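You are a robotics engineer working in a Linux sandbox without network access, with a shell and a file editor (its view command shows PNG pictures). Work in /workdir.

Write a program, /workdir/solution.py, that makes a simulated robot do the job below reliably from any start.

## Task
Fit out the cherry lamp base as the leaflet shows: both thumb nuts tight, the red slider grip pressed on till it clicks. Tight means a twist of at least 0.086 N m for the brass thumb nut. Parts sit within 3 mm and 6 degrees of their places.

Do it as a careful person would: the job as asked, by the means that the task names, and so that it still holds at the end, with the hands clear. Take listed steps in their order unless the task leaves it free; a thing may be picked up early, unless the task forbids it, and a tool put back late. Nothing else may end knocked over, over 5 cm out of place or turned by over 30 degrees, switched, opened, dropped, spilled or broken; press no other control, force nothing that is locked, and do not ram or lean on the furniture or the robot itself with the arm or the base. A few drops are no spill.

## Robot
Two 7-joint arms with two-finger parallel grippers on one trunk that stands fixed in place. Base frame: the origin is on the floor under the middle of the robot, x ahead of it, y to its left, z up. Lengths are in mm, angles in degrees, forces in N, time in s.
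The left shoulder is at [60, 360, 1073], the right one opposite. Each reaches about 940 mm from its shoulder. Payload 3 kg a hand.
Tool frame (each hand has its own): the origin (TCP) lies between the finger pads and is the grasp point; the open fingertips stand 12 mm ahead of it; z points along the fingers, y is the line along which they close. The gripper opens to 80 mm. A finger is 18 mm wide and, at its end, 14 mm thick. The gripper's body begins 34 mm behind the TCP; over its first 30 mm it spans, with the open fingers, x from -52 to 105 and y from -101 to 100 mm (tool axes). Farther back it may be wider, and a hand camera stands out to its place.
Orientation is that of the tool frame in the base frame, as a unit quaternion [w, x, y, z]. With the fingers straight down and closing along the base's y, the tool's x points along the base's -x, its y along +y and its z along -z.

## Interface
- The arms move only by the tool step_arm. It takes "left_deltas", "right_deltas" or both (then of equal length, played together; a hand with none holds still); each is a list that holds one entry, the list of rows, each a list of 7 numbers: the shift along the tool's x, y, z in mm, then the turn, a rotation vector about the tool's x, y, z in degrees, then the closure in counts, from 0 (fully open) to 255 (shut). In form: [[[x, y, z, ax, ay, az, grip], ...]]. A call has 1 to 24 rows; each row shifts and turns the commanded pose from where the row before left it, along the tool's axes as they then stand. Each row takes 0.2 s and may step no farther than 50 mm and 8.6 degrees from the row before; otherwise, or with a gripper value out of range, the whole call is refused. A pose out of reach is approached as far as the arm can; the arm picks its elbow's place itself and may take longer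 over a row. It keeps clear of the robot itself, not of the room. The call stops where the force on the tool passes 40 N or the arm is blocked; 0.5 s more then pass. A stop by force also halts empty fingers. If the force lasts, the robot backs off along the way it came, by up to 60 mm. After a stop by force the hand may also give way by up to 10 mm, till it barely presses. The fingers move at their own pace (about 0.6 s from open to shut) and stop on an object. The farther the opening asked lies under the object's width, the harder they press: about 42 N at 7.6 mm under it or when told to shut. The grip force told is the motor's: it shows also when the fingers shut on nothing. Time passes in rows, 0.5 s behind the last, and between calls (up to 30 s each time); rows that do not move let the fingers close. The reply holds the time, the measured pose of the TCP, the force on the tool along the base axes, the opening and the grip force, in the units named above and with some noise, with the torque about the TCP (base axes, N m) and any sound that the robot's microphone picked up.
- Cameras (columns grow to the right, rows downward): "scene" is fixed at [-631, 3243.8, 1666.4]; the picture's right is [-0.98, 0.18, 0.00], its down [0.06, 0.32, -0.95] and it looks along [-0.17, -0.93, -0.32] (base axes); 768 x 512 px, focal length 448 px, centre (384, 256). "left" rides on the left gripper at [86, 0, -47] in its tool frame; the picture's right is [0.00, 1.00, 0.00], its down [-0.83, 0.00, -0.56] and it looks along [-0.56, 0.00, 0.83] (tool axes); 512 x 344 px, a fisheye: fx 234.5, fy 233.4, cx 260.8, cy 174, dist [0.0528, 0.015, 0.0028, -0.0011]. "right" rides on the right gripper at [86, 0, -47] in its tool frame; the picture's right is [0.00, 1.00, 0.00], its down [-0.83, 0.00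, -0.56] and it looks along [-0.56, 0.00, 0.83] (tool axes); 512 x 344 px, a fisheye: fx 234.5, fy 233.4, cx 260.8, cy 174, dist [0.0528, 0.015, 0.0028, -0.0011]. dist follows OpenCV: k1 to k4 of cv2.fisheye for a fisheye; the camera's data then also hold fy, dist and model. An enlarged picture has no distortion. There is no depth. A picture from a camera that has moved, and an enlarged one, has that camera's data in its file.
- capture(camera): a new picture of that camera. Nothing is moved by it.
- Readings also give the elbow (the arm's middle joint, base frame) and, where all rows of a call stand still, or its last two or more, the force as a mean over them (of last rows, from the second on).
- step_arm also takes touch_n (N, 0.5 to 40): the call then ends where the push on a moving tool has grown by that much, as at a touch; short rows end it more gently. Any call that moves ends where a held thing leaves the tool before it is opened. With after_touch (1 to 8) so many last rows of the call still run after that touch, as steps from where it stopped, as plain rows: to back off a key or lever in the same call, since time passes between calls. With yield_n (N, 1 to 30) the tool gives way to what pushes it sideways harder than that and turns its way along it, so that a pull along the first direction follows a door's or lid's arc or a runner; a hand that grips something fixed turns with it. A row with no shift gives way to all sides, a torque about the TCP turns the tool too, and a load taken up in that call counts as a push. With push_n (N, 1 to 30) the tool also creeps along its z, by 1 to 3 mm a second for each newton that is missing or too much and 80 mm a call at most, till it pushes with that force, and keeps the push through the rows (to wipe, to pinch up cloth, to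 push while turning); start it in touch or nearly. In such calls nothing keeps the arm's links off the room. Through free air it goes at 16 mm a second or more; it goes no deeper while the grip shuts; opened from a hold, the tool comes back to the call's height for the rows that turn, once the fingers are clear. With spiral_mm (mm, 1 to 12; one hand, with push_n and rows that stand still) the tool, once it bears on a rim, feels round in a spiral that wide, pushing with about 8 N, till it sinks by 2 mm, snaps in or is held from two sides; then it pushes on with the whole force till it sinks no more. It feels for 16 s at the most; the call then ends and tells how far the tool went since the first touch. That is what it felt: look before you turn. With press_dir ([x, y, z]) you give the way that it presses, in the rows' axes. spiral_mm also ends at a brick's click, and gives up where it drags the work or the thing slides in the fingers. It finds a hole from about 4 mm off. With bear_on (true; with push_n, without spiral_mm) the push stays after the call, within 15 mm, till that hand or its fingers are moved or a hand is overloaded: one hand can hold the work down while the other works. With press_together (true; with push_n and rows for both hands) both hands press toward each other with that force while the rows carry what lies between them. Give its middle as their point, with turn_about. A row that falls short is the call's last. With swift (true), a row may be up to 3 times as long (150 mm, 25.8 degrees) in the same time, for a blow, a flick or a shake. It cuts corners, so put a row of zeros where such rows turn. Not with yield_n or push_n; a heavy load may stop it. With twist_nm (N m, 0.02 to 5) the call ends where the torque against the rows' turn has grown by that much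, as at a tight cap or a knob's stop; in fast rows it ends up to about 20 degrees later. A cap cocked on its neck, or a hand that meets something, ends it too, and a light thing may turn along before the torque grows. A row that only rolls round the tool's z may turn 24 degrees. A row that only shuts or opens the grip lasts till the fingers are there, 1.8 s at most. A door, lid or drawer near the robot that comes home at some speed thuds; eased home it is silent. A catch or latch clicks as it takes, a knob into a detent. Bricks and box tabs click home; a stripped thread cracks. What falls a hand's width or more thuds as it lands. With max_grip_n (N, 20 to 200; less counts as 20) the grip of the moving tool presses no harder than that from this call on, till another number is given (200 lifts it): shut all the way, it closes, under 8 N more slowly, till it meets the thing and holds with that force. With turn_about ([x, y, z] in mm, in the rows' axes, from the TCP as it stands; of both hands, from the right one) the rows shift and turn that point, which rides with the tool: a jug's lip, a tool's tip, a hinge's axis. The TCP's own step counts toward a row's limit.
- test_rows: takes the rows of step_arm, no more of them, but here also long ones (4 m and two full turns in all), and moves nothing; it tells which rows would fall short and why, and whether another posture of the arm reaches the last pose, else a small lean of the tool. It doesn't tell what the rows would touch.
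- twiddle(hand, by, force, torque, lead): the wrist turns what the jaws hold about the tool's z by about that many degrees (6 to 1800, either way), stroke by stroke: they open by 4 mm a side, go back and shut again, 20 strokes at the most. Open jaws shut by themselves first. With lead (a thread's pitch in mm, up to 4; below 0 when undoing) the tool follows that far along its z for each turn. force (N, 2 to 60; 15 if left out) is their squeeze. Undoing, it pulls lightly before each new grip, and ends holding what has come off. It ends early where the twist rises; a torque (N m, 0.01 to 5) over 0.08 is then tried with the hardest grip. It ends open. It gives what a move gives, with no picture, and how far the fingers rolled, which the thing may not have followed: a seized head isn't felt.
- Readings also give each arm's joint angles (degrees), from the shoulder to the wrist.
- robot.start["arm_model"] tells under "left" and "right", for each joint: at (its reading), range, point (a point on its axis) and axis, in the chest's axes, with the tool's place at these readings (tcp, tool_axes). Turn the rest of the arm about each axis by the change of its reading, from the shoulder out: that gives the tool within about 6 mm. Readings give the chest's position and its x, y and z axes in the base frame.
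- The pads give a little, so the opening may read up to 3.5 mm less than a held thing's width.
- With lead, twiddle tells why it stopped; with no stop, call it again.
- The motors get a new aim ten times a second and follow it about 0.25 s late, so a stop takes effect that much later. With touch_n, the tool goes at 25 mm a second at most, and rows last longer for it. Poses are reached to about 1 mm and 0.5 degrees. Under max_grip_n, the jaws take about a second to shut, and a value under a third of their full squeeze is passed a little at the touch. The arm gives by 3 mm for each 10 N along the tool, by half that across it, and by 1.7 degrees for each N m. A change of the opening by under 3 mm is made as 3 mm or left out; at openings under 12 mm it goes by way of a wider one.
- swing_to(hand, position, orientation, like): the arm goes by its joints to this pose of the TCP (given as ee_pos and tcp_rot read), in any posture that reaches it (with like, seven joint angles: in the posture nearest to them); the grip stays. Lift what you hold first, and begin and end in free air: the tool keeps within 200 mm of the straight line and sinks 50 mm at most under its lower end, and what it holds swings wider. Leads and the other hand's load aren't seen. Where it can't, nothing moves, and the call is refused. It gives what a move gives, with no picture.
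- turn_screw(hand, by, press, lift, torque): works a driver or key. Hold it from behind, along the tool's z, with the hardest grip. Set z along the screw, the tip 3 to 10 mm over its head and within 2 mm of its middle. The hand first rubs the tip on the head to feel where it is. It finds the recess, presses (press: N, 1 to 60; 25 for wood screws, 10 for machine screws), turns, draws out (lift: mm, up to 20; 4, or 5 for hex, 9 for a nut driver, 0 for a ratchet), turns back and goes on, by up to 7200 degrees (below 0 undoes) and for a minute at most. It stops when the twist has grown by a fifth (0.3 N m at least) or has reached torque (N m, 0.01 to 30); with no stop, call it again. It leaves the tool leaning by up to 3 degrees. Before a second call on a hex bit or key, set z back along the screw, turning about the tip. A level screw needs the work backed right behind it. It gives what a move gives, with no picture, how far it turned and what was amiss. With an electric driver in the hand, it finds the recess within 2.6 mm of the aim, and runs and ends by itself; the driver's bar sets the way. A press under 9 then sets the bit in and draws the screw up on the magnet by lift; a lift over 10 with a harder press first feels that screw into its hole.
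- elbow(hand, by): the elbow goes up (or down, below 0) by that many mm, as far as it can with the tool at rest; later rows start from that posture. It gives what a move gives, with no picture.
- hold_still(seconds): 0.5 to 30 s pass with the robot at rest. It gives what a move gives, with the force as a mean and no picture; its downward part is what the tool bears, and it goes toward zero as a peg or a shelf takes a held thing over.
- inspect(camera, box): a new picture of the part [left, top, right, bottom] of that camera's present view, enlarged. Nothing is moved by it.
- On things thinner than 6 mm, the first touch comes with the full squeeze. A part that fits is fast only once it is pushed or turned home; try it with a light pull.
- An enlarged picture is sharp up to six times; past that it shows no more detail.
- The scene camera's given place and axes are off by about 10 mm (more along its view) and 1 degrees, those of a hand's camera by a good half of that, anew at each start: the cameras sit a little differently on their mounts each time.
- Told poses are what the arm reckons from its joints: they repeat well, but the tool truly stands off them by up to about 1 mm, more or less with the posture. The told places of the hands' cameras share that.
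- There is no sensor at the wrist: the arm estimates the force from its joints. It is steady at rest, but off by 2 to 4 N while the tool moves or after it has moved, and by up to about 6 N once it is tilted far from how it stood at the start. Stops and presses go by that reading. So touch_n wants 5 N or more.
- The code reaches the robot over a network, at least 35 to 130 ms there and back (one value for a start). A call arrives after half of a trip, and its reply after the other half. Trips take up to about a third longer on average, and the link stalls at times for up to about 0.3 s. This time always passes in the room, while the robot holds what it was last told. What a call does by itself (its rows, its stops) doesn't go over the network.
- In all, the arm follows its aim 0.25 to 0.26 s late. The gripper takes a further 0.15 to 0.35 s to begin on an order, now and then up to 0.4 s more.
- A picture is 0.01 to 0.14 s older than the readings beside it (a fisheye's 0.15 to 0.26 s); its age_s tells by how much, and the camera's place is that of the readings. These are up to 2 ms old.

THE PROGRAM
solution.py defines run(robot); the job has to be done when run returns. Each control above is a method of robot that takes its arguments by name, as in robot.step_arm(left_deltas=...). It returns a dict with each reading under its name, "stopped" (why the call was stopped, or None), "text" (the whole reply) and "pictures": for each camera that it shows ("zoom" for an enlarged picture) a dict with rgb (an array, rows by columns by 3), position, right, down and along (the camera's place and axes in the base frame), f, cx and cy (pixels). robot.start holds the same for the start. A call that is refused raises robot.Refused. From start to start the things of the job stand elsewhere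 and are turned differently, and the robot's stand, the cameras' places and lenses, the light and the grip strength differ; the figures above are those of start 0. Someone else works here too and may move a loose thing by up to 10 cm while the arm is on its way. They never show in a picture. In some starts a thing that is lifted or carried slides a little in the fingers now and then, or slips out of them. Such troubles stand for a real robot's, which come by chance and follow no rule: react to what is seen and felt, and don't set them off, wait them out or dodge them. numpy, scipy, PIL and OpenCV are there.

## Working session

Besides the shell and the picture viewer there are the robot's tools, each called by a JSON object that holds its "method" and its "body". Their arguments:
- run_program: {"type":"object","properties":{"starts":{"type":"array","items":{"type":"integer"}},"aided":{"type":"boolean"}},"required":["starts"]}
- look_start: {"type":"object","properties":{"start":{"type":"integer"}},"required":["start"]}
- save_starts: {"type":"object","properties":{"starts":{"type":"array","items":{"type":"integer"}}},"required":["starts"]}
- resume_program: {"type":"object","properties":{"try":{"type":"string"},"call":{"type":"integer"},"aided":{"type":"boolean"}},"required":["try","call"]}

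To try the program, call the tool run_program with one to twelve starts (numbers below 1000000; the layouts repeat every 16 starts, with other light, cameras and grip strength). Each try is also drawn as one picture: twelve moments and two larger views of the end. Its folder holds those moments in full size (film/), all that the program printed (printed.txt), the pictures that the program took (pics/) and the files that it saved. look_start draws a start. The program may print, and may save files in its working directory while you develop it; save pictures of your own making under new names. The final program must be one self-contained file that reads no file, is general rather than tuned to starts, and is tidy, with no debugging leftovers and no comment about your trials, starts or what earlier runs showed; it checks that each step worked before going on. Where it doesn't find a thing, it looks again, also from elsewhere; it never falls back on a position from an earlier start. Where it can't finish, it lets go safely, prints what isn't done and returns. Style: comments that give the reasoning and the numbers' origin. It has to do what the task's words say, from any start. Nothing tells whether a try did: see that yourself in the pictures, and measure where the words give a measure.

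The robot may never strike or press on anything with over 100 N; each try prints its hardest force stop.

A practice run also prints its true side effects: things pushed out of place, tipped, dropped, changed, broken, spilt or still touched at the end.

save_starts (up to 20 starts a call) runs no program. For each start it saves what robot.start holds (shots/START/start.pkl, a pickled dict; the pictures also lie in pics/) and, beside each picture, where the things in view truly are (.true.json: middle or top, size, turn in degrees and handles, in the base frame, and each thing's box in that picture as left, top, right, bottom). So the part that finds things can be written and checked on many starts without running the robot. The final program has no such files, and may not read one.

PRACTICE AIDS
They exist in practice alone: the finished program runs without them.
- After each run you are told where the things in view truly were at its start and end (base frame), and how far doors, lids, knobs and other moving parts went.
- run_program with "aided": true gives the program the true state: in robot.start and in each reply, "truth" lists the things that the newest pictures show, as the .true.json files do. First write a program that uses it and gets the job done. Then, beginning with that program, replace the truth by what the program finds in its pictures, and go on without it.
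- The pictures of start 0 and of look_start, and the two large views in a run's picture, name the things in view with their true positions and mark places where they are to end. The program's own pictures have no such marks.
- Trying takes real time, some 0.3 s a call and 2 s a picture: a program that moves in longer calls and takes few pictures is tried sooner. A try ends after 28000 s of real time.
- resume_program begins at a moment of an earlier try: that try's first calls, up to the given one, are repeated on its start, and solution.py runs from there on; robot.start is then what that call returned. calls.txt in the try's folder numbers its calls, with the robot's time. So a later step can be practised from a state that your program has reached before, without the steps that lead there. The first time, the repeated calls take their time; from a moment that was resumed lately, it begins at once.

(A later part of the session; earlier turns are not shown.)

```bash
cd /workdir/dev && ls -la && cat build.sh && wc -l p*.py x_log.py
```

```text
total 5788
drwxr-xr-x 3 agent agent    4096 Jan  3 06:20 .
drwxr-xr-x 7 agent agent    4096 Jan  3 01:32 ..
-rwxr-xr-x 1 agent agent     388 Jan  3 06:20 build.sh
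drwxr-xr-x 2 agent agent    4096 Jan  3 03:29 data
-rw-r--r-- 1 agent agent    1456 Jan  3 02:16 k1.py
-rw-r--r-- 1 agent agent     752 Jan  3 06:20 lib.py
-rw-r--r-- 1 agent agent    2110 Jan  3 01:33 lib0.py
-rw-r--r-- 1 agent agent    1382 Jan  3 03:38 load.py
-rw-r--r-- 1 agent agent     672 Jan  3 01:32 look1.py
-rw-r--r-- 1 agent agent    1895 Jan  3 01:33 look2.py
-rw-r--r-- 1 agent agent    2182 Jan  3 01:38 look3.py
-rw-r--r-- 1 agent agent    1160 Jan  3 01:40 look4.py
-rw-r--r-- 1 agent agent    2007 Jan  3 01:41 look5.py
-rw-r--r-- 1 agent agent    1841 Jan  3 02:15 look6.py
-rw-r--r-- 1 agent agent    1320 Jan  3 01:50 m1.py
-rw-r--r-- 1 agent agent    4263 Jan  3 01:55 m2.py
-rw-r--r-- 1 agent agent    2115 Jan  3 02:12 m3.py
-rw-r--r-- 1 agent agent    1394 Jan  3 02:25 m4.py
-rw-r--r-- 1 agent agent     562 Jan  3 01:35 mont.py
-rw-r--r-- 1 agent agent    6395 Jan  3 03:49 o1.txt
-rw-r--r-- 1 agent agent    9078 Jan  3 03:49 o2.txt
-rw-r--r-- 1 agent agent   22476 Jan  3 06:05 old_p5_job.txt
-rw-r--r-- 1 agent agent   12941 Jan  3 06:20 p1_shapes.py
-rw-r--r-- 1 agent agent   17771 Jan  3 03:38 p2_vision.py
-rw-r--r-- 1 agent agent   10281 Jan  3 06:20 p3_arm.py
-rw-r--r-- 1 agent agent    9291 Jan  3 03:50 p4_room.py
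-rw-r--r-- 1 agent agent   12168 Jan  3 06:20 p5_survey.py
-rw-r--r-- 1 agent agent    6053 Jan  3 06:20 p6_plan.py
-rw-r--r-- 1 agent agent   14815 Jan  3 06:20 p7_job.py
-rw-r--r-- 1 agent agent     935 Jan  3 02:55 t_bench.py
-rw-r--r-- 1 agent agent    1517 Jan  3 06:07 t_cal.py
-rw-r--r-- 1 agent agent    3144 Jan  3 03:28 t_det.py
-rw-r--r-- 1 agent agent    1170 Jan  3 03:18 t_hand.py
-rw-r--r-- 1 agent agent    2240 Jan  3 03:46 t_plan.py
-rw-r--r-- 1 agent agent     965 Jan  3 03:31 t_st.py
-rw-r--r-- 1 agent agent  498066 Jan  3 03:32 v.png
-rw-r--r-- 1 agent agent  227217 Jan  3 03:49 v0.png
-rw-r--r-- 1 agent agent 1382558 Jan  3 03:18 v2.png
-rw-r--r-- 1 agent agent 1553228 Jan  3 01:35 v3.png
-rw-r--r-- 1 agent agent 1735664 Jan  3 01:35 v4.png
-rw-r--r-- 1 agent agent  226528 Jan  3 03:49 v8.png
-rw-r--r-- 1 agent agent    6055 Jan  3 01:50 vis0.py
-rw-r--r-- 1 agent agent    1199 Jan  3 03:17 x_hand.py
-rw-r--r-- 1 agent agent    2365 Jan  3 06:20 x_log.py
-rw-r--r-- 1 agent agent    1447 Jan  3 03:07 x_scan.py
-rw-r--r-- 1 agent agent     979 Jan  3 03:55 x_t1.py
-rw-r--r-- 1 agent agent     756 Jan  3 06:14 x_t2.py
-rw-r--r-- 1 agent agent    1023 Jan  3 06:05 x_t3.py
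#!/bin/bash
# usage: build.sh [extra.py ...]   (extra files are appended: test code)
cd /workdir/dev
cat p1_shapes.py > ../solution.py
for f in p2_vision.py p3_arm.py p4_room.py p5_survey.py p6_plan.py p7_job.py "$@"; do [ -f $f ] && { echo >> ../solution.py; cat $f >> ../solution.py; }; done
python -c "import ast;ast.parse(open('/workdir/solution.py').read())" && wc -l ../solution.py
  340 p1_shapes.py
  333 p2_vision.py
  212 p3_arm.py
  181 p4_room.py
  232 p5_survey.py
  100 p6_plan.py
  308 p7_job.py
   46 x_log.py
 1752 total
```

```bash
cd /workdir/dev && cat p1_shapes.py
```

```text
"""Fit out the cherry lamp base in the leaflet's order.

Liner into the pocket, dimmer module on the studs, insert over the module, switch plate,
two thumb nuts, slider grip, dome on the post.

Everything is found by laying wire models of the parts over the hand cameras' pictures:
sharp edges survive the arms' deep shadows and the colour casts, which brightness does not.
Lengths are in mm, angles in degrees, poses are 4 x 4 matrices in the base frame.
"""
from collections import namedtuple

import cv2
import numpy as np
from scipy import ndimage
from scipy.spatial import cKDTree
from scipy.spatial.transform import Rotation

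inv = np.linalg.inv
norm = np.linalg.norm


class Trouble(Exception):
    """A step did not work; the text says what was seen or felt."""


# ------------------------------------------------------------------------------ poses

def turn(vector):
    return cv2.Rodrigues(np.radians(np.asarray(vector, float)))[0]


def turn_vector(matrix):
    return Rotation.from_matrix(matrix).as_rotvec(degrees=True)


def frame(place=(0, 0, 0), axes=np.eye(3)):
    pose = np.eye(4)
    pose[:3, :3], pose[:3, 3] = axes, place
    return pose


def flat(x, y, z, yaw=0.0):
    return frame((x, y, z), turn((0, 0, yaw)))


def nudge(six):
    """The pose given by a shift and a rotation vector."""
    return frame(six[:3], turn(six[3:]))


def apply(pose, points):
    return np.asarray(points, float) @ pose[:3, :3].T + pose[:3, 3]


def raised(pose, by):
    return frame((0, 0, by)) @ pose


def yaw_of(pose):
    return np.degrees(np.arctan2(pose[1, 0] - pose[0, 1], pose[0, 0] + pose[1, 1]))


def tilt_of(pose):
    return np.degrees(np.arccos(np.clip(pose[2, 2], -1, 1)))


def wrap(angle, period=360.0):
    return (angle + period / 2) % period - period / 2


def hand_down(place, yaw=0.0, lean=0.0):
    """Fingers down, the camera looking toward `yaw`, the fingers swung that way by `lean`."""
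    return frame(place, turn((0, 0, yaw)) @ turn((0, -lean, 0)) @ np.diag([-1.0, 1, -1]))


# ------------------------------------------------------------------------------ wire models

class Shape:
    """Short pieces of edge, five points each, and the solids that can hide them."""

    ALONG = np.linspace(0.15, 0.85, 5)

    def __init__(self):
        self.pieces, self.boxes, self.cylinders = [], [], []

    def line(self, start, end, step=6.0):
        start, end = np.array(start, float), np.array(end, float)
        count = max(1, round(norm(end - start) / step))
        share = (np.arange(count)[:, None] + self.ALONG) / count
        self.pieces += list(start + share[..., None] * (end - start))

    def outline(self, hx, hy, z, step=6.0):
        corners = [(-hx, -hy, z), (hx, -hy, z), (hx, hy, z), (-hx, hy, z)]
        for i in range(4):
            self.line(corners[i - 1], corners[i], step)

    def uprights(self, hx, hy, low, high, step=6.0):
        for x in (-hx, hx):
            for y in (-hy, hy):
                self.line((x, y, low), (x, y, high), step)

    def ring(self, radius, z, count, x=0.0, y=0.0):
        angle = (np.arange(count)[:, None] + self.ALONG) / count * 2 * np.pi
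        self.pieces += list(np.stack(
            [x + radius * np.cos(angle), y + radius * np.sin(angle), z + 0 * angle], -1))

    def solid(self, low, high):
        self.boxes.append(np.sort([low, high], axis=0).astype(float))

    def block(self, hx, hy, low, high, step=6.0):
        self.outline(hx, hy, low, step)
        self.outline(hx, hy, high, step)
        self.uprights(hx, hy, low, high, step)
        self.solid((-hx, -hy, low), (hx, hy, high))

    def walls(self, hx, hy, inner_x, inner_y, low, high):
        for side in (-1, 1):
            self.solid((side * inner_x, -hy, low), (side * hx, hy, high))
            self.solid((-hx, side * inner_y, low), (hx, side * hy, high))

    def cylinder(self, radius, low, high, side_pieces, x=0.0, y=0.0):
        self.cylinders.append((x, y, radius, low, high, side_pieces))

    def edges(self, eye):
        """All pieces, with the cylinders' flanks as they appear from `eye`."""
        pieces = list(self.pieces)
        for x, y, radius, low, high, count in self.cylinders:
            toward = np.arctan2(eye[1] - y, eye[0] - x)
            aside = np.arccos(min(radius / np.hypot(eye[0] - x, eye[1] - y), 1))
            z = low + (high - low) * (np.arange(count)[:, None] + self.ALONG) / max(count, 1)
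            for angle in (toward - aside, toward + aside):
                pieces += list(np.stack([x + radius * np.cos(angle) + 0 * z,
                                         y + radius * np.sin(angle) + 0 * z, z], -1))
        return np.array(pieces)

    def hides(self, points, eye, grow=-0.35):
        """Which points a solid screens from `eye`; shrunk a little, it spares its own edges."""
        ray = eye - points
        ray = np.where(abs(ray) < 1e-6, 1e-6, ray)
        hidden = np.zeros(points.shape[:-1], bool)
        for low, high in self.boxes:
            a, b = (low - grow - points) / ray, (high + grow - points) / ray
            hidden |= np.minimum(a, b).max(-1).clip(0) < np.maximum(a, b).min(-1).clip(None, 1)
        for x, y, radius, low, high, _ in self.cylinders:
            off = points[..., :2] - (x, y)
            square, mixed = (ray[..., :2] ** 2).sum(-1), (off * ray[..., :2]).sum(-1)
            root = np.sqrt((mixed ** 2 - square * ((off ** 2).sum(-1) - (radius + grow) ** 2)).clip(0))
            a, b = (low - grow - points[..., 2]) / ray[..., 2], (high + grow - points[..., 2]) / ray[..., 2]
            enter = np.maximum((-mixed - root) / square, np.minimum(a, b)).clip(0)
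            hidden |= enter < np.minimum((root - mixed) / square, np.maximum(a, b)).clip(None, 1)
        return hidden

    def tops(self, step=5.0):
        """Points on the upper faces of the solids, for keeping the hand clear of them."""
        points = []
        for low, high in self.boxes:
            xs, ys = (np.linspace(low[i], high[i], int((high[i] - low[i]) / step) + 2) for i in (0, 1))
            points += [(x, y, high[2]) for x in xs for y in ys]
        for x, y, radius, _, high, _ in self.cylinders:
            points += [(x + r * np.cos(a), y + r * np.sin(a), high)
                       for r in (radius / 2, radius) for a in np.arange(0, 2 * np.pi, min(step / r, 1))]
        return np.array(points)


# The sizes below are those of the kit, measured by triangulation to about 0.2 mm.
# A part's origin is the middle of its underside.
BENCH_Z = 740.3
MAT_HALF = (190.0, 292.5)
BENCH_FRONT, BENCH_END = -210.0, -337.5     # from the mat's middle; a wall abuts that end
BASE_HEIGHT = 45.3
STUD_X, STUD_TOP = 46.1, 12.0
POST_Y, POST_TOP = 76.1, 44.4
PLATE_STEPS = ((63.9, 39.6, 1.9), (60.6, 36.5, 3.8), (57.2, 33.3, 5.7), (53.9, 30.1, 7.5))
PLATE_REST = 11.8                           # the plate waits on a block of this height


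def bench_shape():
    """The grey mat and the bench's corner; x points away from the bench's front."""
    shape = Shape()
    shape.outline(*MAT_HALF, 0, 25)
    shape.line((BENCH_FRONT, BENCH_END, 0), (BENCH_FRONT, 400, 0), 25)
    shape.line((BENCH_FRONT, BENCH_END, 0), (250, BENCH_END, 0), 25)
    return shape


def base_shape():
    """Origin in the middle of the pocket's mouth, x along the studs, y toward the post."""
    shape = Shape()
    pocket_x, pocket_y, front, back = 34.25, 22.2, -53.8, 106.1
    profile = ((85, 0), (100, -6), (120, -19), (139.7, -37))
    shape.outline(pocket_x, pocket_y, -29.5)
    shape.uprights(pocket_x, pocket_y, -29.5, 0)
    for side in (-1, 1):
        shape.line((-pocket_x, side * pocket_y, 0), (pocket_x, side * pocket_y, 0))
        shape.line((side * 56.4, -12, 0), (side * 56.4, 12, 0))
        for other in (-1, 1):
            shape.line((side * pocket_x, other * 12, 0), (side * pocket_x, other * pocket_y, 0))
            shape.line((side * pocket_x, other * 12, 0), (side * 56.4, other * 12, 0))
        shape.cylinder(2.05, -1.5, STUD_TOP, 3, side * STUD_X)
        shape.ring(1.75, STUD_TOP, 6, side * STUD_X)
        shape.line((side * 139.7, front, -37), (side * 139.7, back, -37), 16)
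        shape.solid((side * pocket_x, front, -BASE_HEIGHT), (side * 92, back, -1.5))
        for x, z in profile[1:]:
            shape.solid((side * 85, front, -BASE_HEIGHT), (side * x, back, z))
    for y, pocket_side in ((front, -pocket_y), (back, pocket_y)):
        shape.line((-82, y, 0), (82, y, 0), 10)
        shape.line((-139, y, -BASE_HEIGHT), (139, y, -BASE_HEIGHT), 20)
        shape.solid((-85, y, -BASE_HEIGHT), (85, pocket_side, 0))
    shape.cylinder(4.9, 0, POST_TOP, 6, 0, POST_Y)
    shape.ring(4.4, POST_TOP, 10, 0, POST_Y)
    shape.ring(4.9, 0, 10, 0, POST_Y)
    return shape


def liner_shape():
    shape = Shape()
    for hx, hy, z in ((33.5, 21.3, 0), (33.5, 21.3, 26.5), (30.5, 18.6, 26.5), (30.5, 18.6, 2.0)):
        shape.outline(hx, hy, z)
    shape.uprights(33.4, 21.2, 0, 26.5)
    shape.walls(33.5, 21.3, 30.5, 18.6, 0, 26.5)
    shape.solid((-33.5, -21.3, 0), (33.5, 21.3, 2))
    return shape


def module_shape():
    shape = Shape()
    shape.block(28.1, 16.1, 0, 19.5)            # housing
    shape.block(28.0, 12.06, 21.8, 30.8)        # head
    shape.block(1.9, 4.0, 30.8, 39.4, 4)        # slider stem
    shape.outline(14.1, 1.3, 30.8)              # its track
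    shape.outline(55.0, 10.8, 21.8)             # yoke
    shape.solid((-55, -10.8, 20.3), (55, 10.8, 21.8))
    for side in (-1, 1):
        shape.ring(2.87, 21.8, 8, side * STUD_X)
    return shape


def stem_shape():
    """What shows of the slider's stem through the insert, in the lamp base's frame."""
    shape = Shape()
    shape.outline(1.9, 4.0, 17.6, 2)
    shape.uprights(1.9, 4.0, 11, 17.6, 2)
    shape.solid((-1.9, -4.0, 9), (1.9, 4.0, 17.6))
    return shape


def insert_shape():
    shape = Shape()
    shape.block(33.4, 17.2, 0, 9.9)
    shape.outline(14.0, 4.8, 9.9, 4)
    return shape


def plate_shape():
    shape = Shape()
    for hx, hy, z in PLATE_STEPS:
        shape.outline(hx, hy, z, 8)
        shape.walls(hx, hy, 34.2, 18.05, 0, z)
    shape.outline(34.2, 18.05, 7.5, 4)
    shape.outline(34.2, 18.05, 0)
    for side in (-1, 1):
        shape.ring(2.84, 7.5, 10, side * STUD_X)
    return shape


def nut_shape():
    shape = Shape()
    shape.cylinder(7.9, 0, 10.7, 3)
    for radius, z, count in ((7.8, 0, 14), (7.25, 10.7, 14), (2.33, 10.7, 10)):
        shape.ring(radius, z, count)
    return shape


def grip_shape():
    shape = Shape()
    shape.block(5.95, 13.35, 0, 12.7, 4)
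    return shape


def dome_shape():
    shape = Shape()
    shape.cylinder(23.6, 0, 22.5, 4)
    for radius, z in ((19, 29), (13, 33.5), (8.1, 37)):
        shape.cylinder(radius, 22.5, z, 0)
    for radius, z, count in ((23.6, 0, 24), (23.95, 22.5, 24), (8.1, 34.7, 10), (8.1, 37, 14), (5.76, 37, 14)):
        shape.ring(radius, z, count)
    return shape


def finger_shape(opening):
    """Both fingers in the tool frame, with the edges that face the hand's camera."""
    shape = Shape()
    for side in (-1, 1):
        def at(x, outward, z):
            return x, side * (opening / 2 + outward), z
        shape.line(at(9, 9.4, -6), at(9, 9.4, 8), 3)            # black pad against grey finger
        shape.line(at(9, 14.2, -6), at(9, 14.2, 8), 3)          # finger's back
        shape.line(at(9, 2, 8.75), at(9, 13, 8.75), 3)          # tip
        shape.line(at(-9, 1, -5.95), at(-9, 8, -5.95), 2.5)     # pad's far upper edge
        shape.line(at(-9, 0.33, -5.5), at(-9, 0.33, -0.5), 2.5)
        shape.solid(at(-9, 0, -6), at(9, 14.2, 9.5))
        shape.solid(at(-10, 7, -16), at(10, 21, -6))
        shape.solid(at(-11, 12, -36), at(11, 27, -16))
    return shape


class Body:
    """A wire model at a pose."""

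    def __init__(self, shape, pose=None):
        self.shape, self.pose = shape, pose

    def hides(self, points, eye, grow=-0.35):
        back = inv(self.pose)
        return self.shape.hides(apply(back, points), apply(back, eye), grow)

    def edges(self, eye):
        return self.shape.edges(apply(inv(self.pose), eye))

    def tops(self, step=1.4):
        return apply(self.pose, self.shape.tops(step))

    def outline(self, margin):
        """Points of its edges, moved outward by `margin`."""
        points = apply(self.pose, np.array(self.shape.pieces)[:, 2])
        return np.concatenate([points + step for step in margin * np.r_[np.eye(3)[:2], -np.eye(3)[:2]]])


class Pivoted:
    """A body whose pose is that of another frame, in which the wire model stands at `inner`."""

    def __init__(self, shape, pose, inner):
        self.shape, self.pose, self.inner = shape, pose, inner

    def hides(self, points, eye, grow=-0.35):
        return Body(self.shape, self.pose @ self.inner).hides(points, eye, grow)

    def edges(self, eye):
        return apply(self.inner, Body(self.shape, self.pose @ self.inner).edges(eye))
```

```bash
cd /workdir/dev && cat p2_vision.py
```

```text
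# ------------------------------------------------------------------------------ pictures

BINS = 12       # edge directions that the coarse searches tell apart


class View:
    """A picture of a hand's camera. Its pose follows the arm's latest calibration."""

    def __init__(self, picture, arm, opening):
        self.data, self.arm, self.rgb = picture, arm, picture["rgb"]
        u, _, vt = np.linalg.svd(np.column_stack([picture[k] for k in ("right", "down", "along")]))
        self.told = frame(picture["position"], u @ vt)
        self.opening = opening
        # In the logarithm an edge is as strong in shadow as in light; 12 damps the darkest grain.
        self.log = cv2.GaussianBlur(np.log(self.rgb.astype(np.float32) + 12), (0, 0), 0.8)

    @property
    def pose(self):
        return self.told @ self.arm.camera_error

    @property
    def tool(self):
        return self.told @ inv(self.arm.camera_mount)

    def fingers(self):
        return Body(finger_shape(self.opening), self.tool)

    def pixels(self, seen):
        """Column and row of points given in the camera's frame."""
        x, y, z = seen[..., 0], seen[..., 1], seen[..., 2]
        data = self.data
        if "dist" in data:
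            radius = np.hypot(x, y) + 1e-9
            angle = np.arctan2(radius, z)
            scale = angle * np.polyval([*data["dist"][::-1], 1], angle ** 2) / radius
        else:
            scale = 1 / np.maximum(z, 1e-3)
        return np.stack([data["f"] * scale * x + data["cx"],
                         data.get("fy", data["f"]) * scale * y + data["cy"]], -1) - 0.5

    def project(self, points):
        return self.pixels(apply(inv(self.pose), points))

    def inside(self, pixels, border=3):
        size = np.array(self.rgb.shape[1::-1])
        return ((pixels > border) & (pixels < size - 1 - border)).all(-1)

    def sees(self, points, bodies):
        eye = self.pose[:3, 3]
        seen = self.inside(self.project(points)) & ~self.fingers().hides(points, eye, 0.7)
        for body in bodies:
            seen &= ~body.hides(points, eye)
        return seen

    def sample(self, image, pixels):
        table = pixels.reshape(-1, pixels.shape[-2], 2).astype(np.float32)
        values = cv2.remap(image, table, None, cv2.INTER_LINEAR, borderMode=cv2.BORDER_REPLICATE)
        return values.reshape(*pixels.shape[:-1], -1)

    def colours(self, points, bodies):
        points = points[self.sees(points, bodies)]
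        return self.sample(self.log, self.project(points)[None])[0] if len(points) else np.zeros((0, 3))

    def crossings(self, pieces, reach):
        """For each piece (in pixels): its normal, and the offset and weight of the edges across it."""
        along = pieces[:, -1] - pieces[:, 0]
        along /= norm(along, axis=1, keepdims=True) + 1e-9
        normal = np.c_[-along[:, 1], along[:, 0]]
        steps = np.arange(-max(reach, 10) - 2, max(reach, 10) + 3)
        profile = self.sample(self.log, pieces[:, :, None] + steps[:, None] * normal[:, None, None]).mean(1)
        slope = norm(profile[:, 2:] - profile[:, :-2], axis=-1) / 2
        before, here, after = slope[:, :-2], slope[:, 1:-1], slope[:, 2:]
        offset = steps[2:-2] + 0.5 * (before - after) / np.minimum(before - 2 * here + after, -1e-9)
        # An edge counts once it stands out of the grain around it, and no more for being harsh.
        grain = np.maximum(3.5 * np.percentile(slope, 35, axis=1, keepdims=True), 0.01)
        peak = (here >= before) & (here > after) & (abs(steps[2:-2]) <= reach)
        return normal, np.where(peak, offset, 0), peak * here ** 2 / (here ** 2 + grain ** 2)


def edge_field(log, floor=0.02):
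    """Sharp edges as vectors of doubled angle, about 1 long; soft shadows give next to nothing."""
    fine = log - cv2.GaussianBlur(log, (0, 0), 3)
    gx, gy = (cv2.Sobel(fine, cv2.CV_32F, *order, scale=1 / 8) for order in ((1, 0), (0, 1)))
    xx, yy, xy = (cv2.GaussianBlur(cv2.transform(p, np.ones((1, 3))), (0, 0), 0.7)
                  for p in (gx * gx, gy * gy, gx * gy))
    total = xx + yy
    level = total + floor ** 2 + 0.7 * cv2.GaussianBlur(total, (0, 0), 2.5)
    return np.dstack([xx - yy, 2 * xy]) / level[..., None] * 1.4


def direction_maps(field):
    angles = np.arange(BINS) * 2 * np.pi / BINS
    return [field[..., 0] * np.float32(np.cos(a)) + field[..., 1] * np.float32(np.sin(a)) for a in angles]


def direction_bin(along):
    return np.round((np.arctan2(along[..., 1], along[..., 0]) / np.pi + 0.5) * BINS).astype(int) % BINS


class Fit:
    """Moves one unknown pose, or a few, till the wire models lie on the pictures' edges.

    `free` pairs each body to be fitted with the spread of its pose (x, y, z and three turns,
    in its own axes). `others` only hide edges. With `camera`, the spread of the camera's
    error, that is fitted too, and the fingers in `finger_views` serve as a known target.
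    """

    def __init__(self, views, free, others=(), camera=None, finger_views=()):
        self.views, self.finger_views = list(views), list(finger_views)
        self.bodies = [body for body, _ in free]
        self.screens = self.bodies + list(others)
        self.arm = None if camera is None else (self.views + self.finger_views)[0].arm
        self.origins = [body.pose for body in self.bodies] + ([self.arm.camera_error] if self.arm else [])
        self.spread = np.array([spread for _, spread in free] + ([camera] if self.arm else []), float)
        self.state = np.zeros(self.spread.shape)      # in spreads, from the origins
        self.support = np.zeros(len(self.bodies) + 1)

    def put(self, state):
        self.state = state
        poses = [origin @ nudge(six) for origin, six in zip(self.origins, state * self.spread)]
        for body, pose in zip(self.bodies, poses):
            body.pose = pose
        if self.arm:
            self.arm.camera_error = poses[-1]

    def visible(self):
        """Yields view, body's number (-1 for the fingers), body and its pieces that show."""
        for view in self.views:
            for number, body in enumerate(self.bodies):
                pieces = body.edges(view.pose[:3, 3])
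                pieces = pieces[view.sees(apply(body.pose, pieces[:, ::2]), self.screens).all(1)]
                if len(pieces):
                    yield view, number, body, pieces
        for view in self.finger_views:
            body = view.fingers()
            pieces = np.array(body.shape.pieces)
            pieces = pieces[view.inside(view.project(apply(body.pose, pieces))).all(1)]
            if len(pieces):
                yield view, -1, body, pieces

    def linear(self, view, number, body, points):
        """The points in the camera's frame, and how they move with each unknown."""
        to_camera = inv(view.pose) @ body.pose
        seen = apply(to_camera, points)
        rates = np.zeros((*self.spread.shape, *seen.shape))

        def twists(p):
            return np.array([np.broadcast_to(e, p.shape) for e in np.eye(3)]
                            + [np.radians(np.cross(e, p)) for e in np.eye(3)])
        if number >= 0:
            rates[number] = twists(points) @ to_camera[:3, :3].T
        if self.arm:
            rates[-1] = -twists(seen)
        return seen, (rates * self.spread[..., None, None]).reshape(-1, *seen.shape)

    def step(self, reach):
        """One round: look `reach` pixels across each piece, then narrow in on the edges found."""
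        rates, offsets, weights, owners = [], [], [], []
        for view, number, body, pieces in self.visible():
            normal, offset, weight = view.crossings(view.project(apply(body.pose, pieces)), reach)
            seen, moves = self.linear(view, number, body, pieces[:, 2])
            rates.append(((view.pixels(seen + 0.01 * moves) - view.pixels(seen)) * normal).sum(-1).T * 100)
            offsets.append(offset)
            weights.append(weight)
            owners += [number] * len(pieces)
        if not rates:
            self.support[:] = 0
            return
        rate, offset, weight = (np.concatenate(a) for a in (rates, offsets, weights))
        rows, change = np.arange(len(rate)), np.zeros(rate.shape[1])
        for width in np.geomspace(max(reach / 2.5, 1.3), max(reach / 6, 1.0), 6):
            likely = weight * np.exp(-0.5 * ((offset - (rate @ change)[:, None]) / width) ** 2)
            best = likely.argmax(1)
            # Neighbouring pieces share their errors, so each counts as good to two widths only.
            trust = likely[rows, best] / (2 * width) ** 2
            change = np.linalg.solve(rate.T @ (trust[:, None] * rate) + np.eye(len(change)),
                                     rate.T @ (trust * offset[rows, best]) - self.state.ravel())
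        self.put(self.state + change.reshape(self.state.shape))
        for number in range(-1, len(self.bodies)):
            mine = likely[rows, best][np.equal(owners, number)]
            self.support[number] = mine.sum() / (len(mine) + 2)

    def refine(self, reach=8):
        """Returns the share of the first body's edges (else the fingers') that the pictures bear out."""
        while reach > 4:
            self.step(int(reach))
            reach *= 0.6
        self.step(4)
        self.step(3)
        return self.support[0]

    def search(self, draws=3000, keep=5):
        """Like refine, for a first guess that may be off by more than the gaps between edges."""
        random = np.random.default_rng(0)
        start = self.state
        trials = random.normal(size=(draws, self.state.size)) * random.uniform(0.2, 1.2, (draws, 1))
        looks, widest = [], 0
        for view, number, body, pieces in self.visible():
            seen, moves = self.linear(view, number, body, pieces[:, 2])
            ends = view.project(apply(body.pose, pieces[:, ::4]))
            wander = norm(np.median(norm(view.pixels(seen + moves) - view.pixels(seen), axis=-1), axis=1))
            shrink = max(1.0, wander / 10)      # the search runs where a spread is 10 pixels at most
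            small = cv2.resize(view.log, None, fx=1 / shrink, fy=1 / shrink, interpolation=cv2.INTER_AREA)
            maps = np.array([cv2.GaussianBlur(cv2.dilate(m, np.ones((3, 3))), (0, 0), 1)
                             for m in direction_maps(edge_field(small))])
            looks.append((view, seen, moves, direction_bin(ends[:, 1] - ends[:, 0]), maps, shrink))
            widest = max(widest, shrink)

        def score(trials):
            total = -0.1 * (trials ** 2).sum(1)
            for view, seen, moves, bins, maps, shrink in looks:
                cells = ((view.pixels(seen + np.tensordot(trials, moves, 1)) + 0.5) / shrink).astype(int)
                total += maps[bins, cells[..., 1].clip(0, maps.shape[1] - 1),
                              cells[..., 0].clip(0, maps.shape[2] - 1)].sum(1)
            return total
        leaders = trials[np.argsort(-score(trials))[:keep * 4]]
        for size in (0.3, 0.2, 0.1, 0.05):
            near = leaders[:, None] + size * random.normal(size=(len(leaders), 60, leaders.shape[1]))
            near[:, 0] = leaders
            scores = score(near.reshape(-1, leaders.shape[1])).reshape(len(leaders), -1)
            leaders = near[np.arange(len(leaders)), scores.argmax(1)]
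        results = []
        for trial in [0 * leaders[0], *leaders[np.argsort(-scores.max(1))[:keep]]]:
            self.put(start + trial.reshape(start.shape))
            support = self.refine(max(6, 2.5 * widest))
            results.append((support - 0.003 * (self.state ** 2).sum(), self.state))
        self.put(max(results, key=lambda result: result[0])[1])
        return self.refine(4)


class Plan:
    """A level grid on which pictures are laid at any height, as if seen from straight above."""

    COARSE = 8      # the projection is worked out for every eighth cell and interpolated

    def __init__(self, pose, x_range, y_range, cell):
        self.cell = cell
        self.pose = pose @ frame((x_range[0], y_range[0], 0))
        self.size = tuple(int((b - a) / cell / self.COARSE + 1) * self.COARSE for a, b in (x_range, y_range))
        self.cache = {}

    def place(self, column, row, z):
        return apply(self.pose, np.stack(np.broadcast_arrays(column * self.cell, row * self.cell, z), -1))

    def lay(self, view, z, screens=()):
        """The picture's logarithm on the grid at height z, and where it is valid."""
        column, row = np.meshgrid(*(np.arange(0, n, self.COARSE) + (self.COARSE - 1) / 2 for n in self.size))
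        points = self.place(column, row, z)
        pixels = view.project(points)
        valid = view.inside(pixels, 8) & ~view.fingers().hides(points, view.pose[:3, 3], 4)
        for body in screens:
            valid &= ~body.hides(points, view.pose[:3, 3])
        table = cv2.resize(pixels.clip(-999, 1999).astype(np.float32), self.size)
        return (cv2.remap(view.log, table, None, cv2.INTER_LINEAR, borderMode=cv2.BORDER_REPLICATE),
                cv2.resize(valid.astype(np.float32), self.size) > 0.9)

    def maps(self, views, z, screens):
        """Edges at height z, averaged over the views: those of other heights don't line up."""
        if z not in self.cache:
            total, count = np.zeros((*self.size[::-1], 2), np.float32), np.full(self.size[::-1], 0.3, np.float32)
            for view in views:
                image, valid = self.lay(view, z, screens)
                if valid.any():
                    x, y, w, h = cv2.boundingRect(valid.astype(np.uint8))
                    part = np.s_[y:y + h, x:x + w]
                    total[part] += edge_field(image[part]) * valid[part][..., None]
                    count += valid
            self.cache[z] = cv2.GaussianBlur(total / count[..., None], (0, 0), 0.8)
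        return direction_maps(self.cache[z])

    def matches(self, views, shape, z, yaws, count, screens=()):
        """The likeliest poses of a shape that stands level with its origin at height z."""
        pieces = np.array(shape.pieces)
        pieces = pieces[(np.ptp(pieces[..., 2], axis=1) < 0.1)
                        & ~shape.hides(pieces[:, 2], np.array([0, 0, 1e4]))]
        levels = np.round((pieces[:, 2, 2] + z) / 2).astype(int) * 2
        pad = int(norm(pieces[:, 2, :2], axis=1).max() / self.cell) + 2
        maps = {level: [cv2.copyMakeBorder(m, *[pad] * 4, cv2.BORDER_CONSTANT)
                        for m in self.maps(views, level, screens)] for level in set(levels)}
        width, height = self.size
        best, best_yaw = np.full((height, width), -1, np.float32), np.zeros((height, width), np.float32)
        for yaw in yaws:
            turned = pieces @ turn((0, 0, yaw)).T
            cells = np.round(turned[:, 2, :2] / self.cell).astype(int) + pad
            score = np.zeros_like(best)
            for (x, y), way, level in zip(cells, direction_bin(turned[:, -1] - turned[:, 0]), levels):
                score += maps[level][way][y:y + height, x:x + width]
            best_yaw[score > best] = yaw
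            best = np.maximum(best, score)
        found = []
        for _ in range(count):
            row, column = np.unravel_index(best.argmax(), best.shape)
            pose = self.pose @ flat(column * self.cell, row * self.cell, z, best_yaw[row, column])
            found.append((float(best[row, column]) / len(pieces), pose))
            cv2.circle(best, (int(column), int(row)), max(4, pad // 3), -1, -1)
        return found



def stereo(first, second):
    """Points on the things that two pictures, taken a step apart, both show."""
    focal, width, height = 260.0, 720, 420
    step = second.pose[:3, 3] - first.pose[:3, 3]
    across = step / norm(step)
    down = np.cross(first.pose[:3, 2], across)
    down /= norm(down)
    axes = np.column_stack([across, down, np.cross(across, down)])
    column, row = np.meshgrid(np.arange(width) - width / 2, np.arange(height) - height / 2)
    rays = np.dstack([column / focal, row / focal, 1 + 0 * row]) @ axes.T
    images, valid = [], []
    for view in (first, second):
        eye = view.pose[:3, 3]
        far = eye + 500 * cv2.resize(rays, None, fx=1 / 4, fy=1 / 4)
        pixels = view.project(far)
        fine = view.log - cv2.GaussianBlur(view.log, (0, 0), 4)     # drops the arm's moving shadow
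        fine += 1.5 * (fine - fine.mean(2, keepdims=True))          # some things differ in hue only
        image = cv2.remap(fine, cv2.resize(pixels.astype(np.float32), (width, height)), None, cv2.INTER_LINEAR)
        shows = view.inside(pixels, 6) & ~view.fingers().hides(far, eye, 5)
        valid.append(cv2.resize(shows.astype(np.float32), (width, height)) > 0.99)
        images.append((128 + 100 * np.tanh(image * valid[-1][..., None] / 0.15)).astype(np.uint8))
    matcher = cv2.StereoSGBM_create(minDisparity=16, numDisparities=96, blockSize=5, P1=600, P2=3600,
                                    disp12MaxDiff=1, preFilterCap=40, uniquenessRatio=15,
                                    speckleWindowSize=30, speckleRange=1, mode=cv2.STEREO_SGBM_MODE_HH)
    shift = matcher.compute(*images).astype(np.float32) / 16
    # Only where both pictures show the same edge across the step is the depth really measured.
    table = np.dstack([column + width / 2 - shift, row + height / 2]).astype(np.float32)
    a, b = (cv2.Sobel(image, cv2.CV_32F, 1, 0) for image in images)
    b = cv2.remap(b, table, None, cv2.INTER_LINEAR)
    ab, aa, bb = (cv2.GaussianBlur(p.sum(2), (0, 0), 1.5) for p in (a * b, a * a, b * b))
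    good = (shift > 17) & valid[0] & (2 * ab > 0.8 * (aa + bb + 2 * np.median(aa[valid[0]])))
    good &= cv2.remap(valid[1].astype(np.uint8), table, None, cv2.INTER_NEAREST) > 0
    return first.pose[:3, 3] + rays[good] * (focal * norm(step) / shift[good, None])
```

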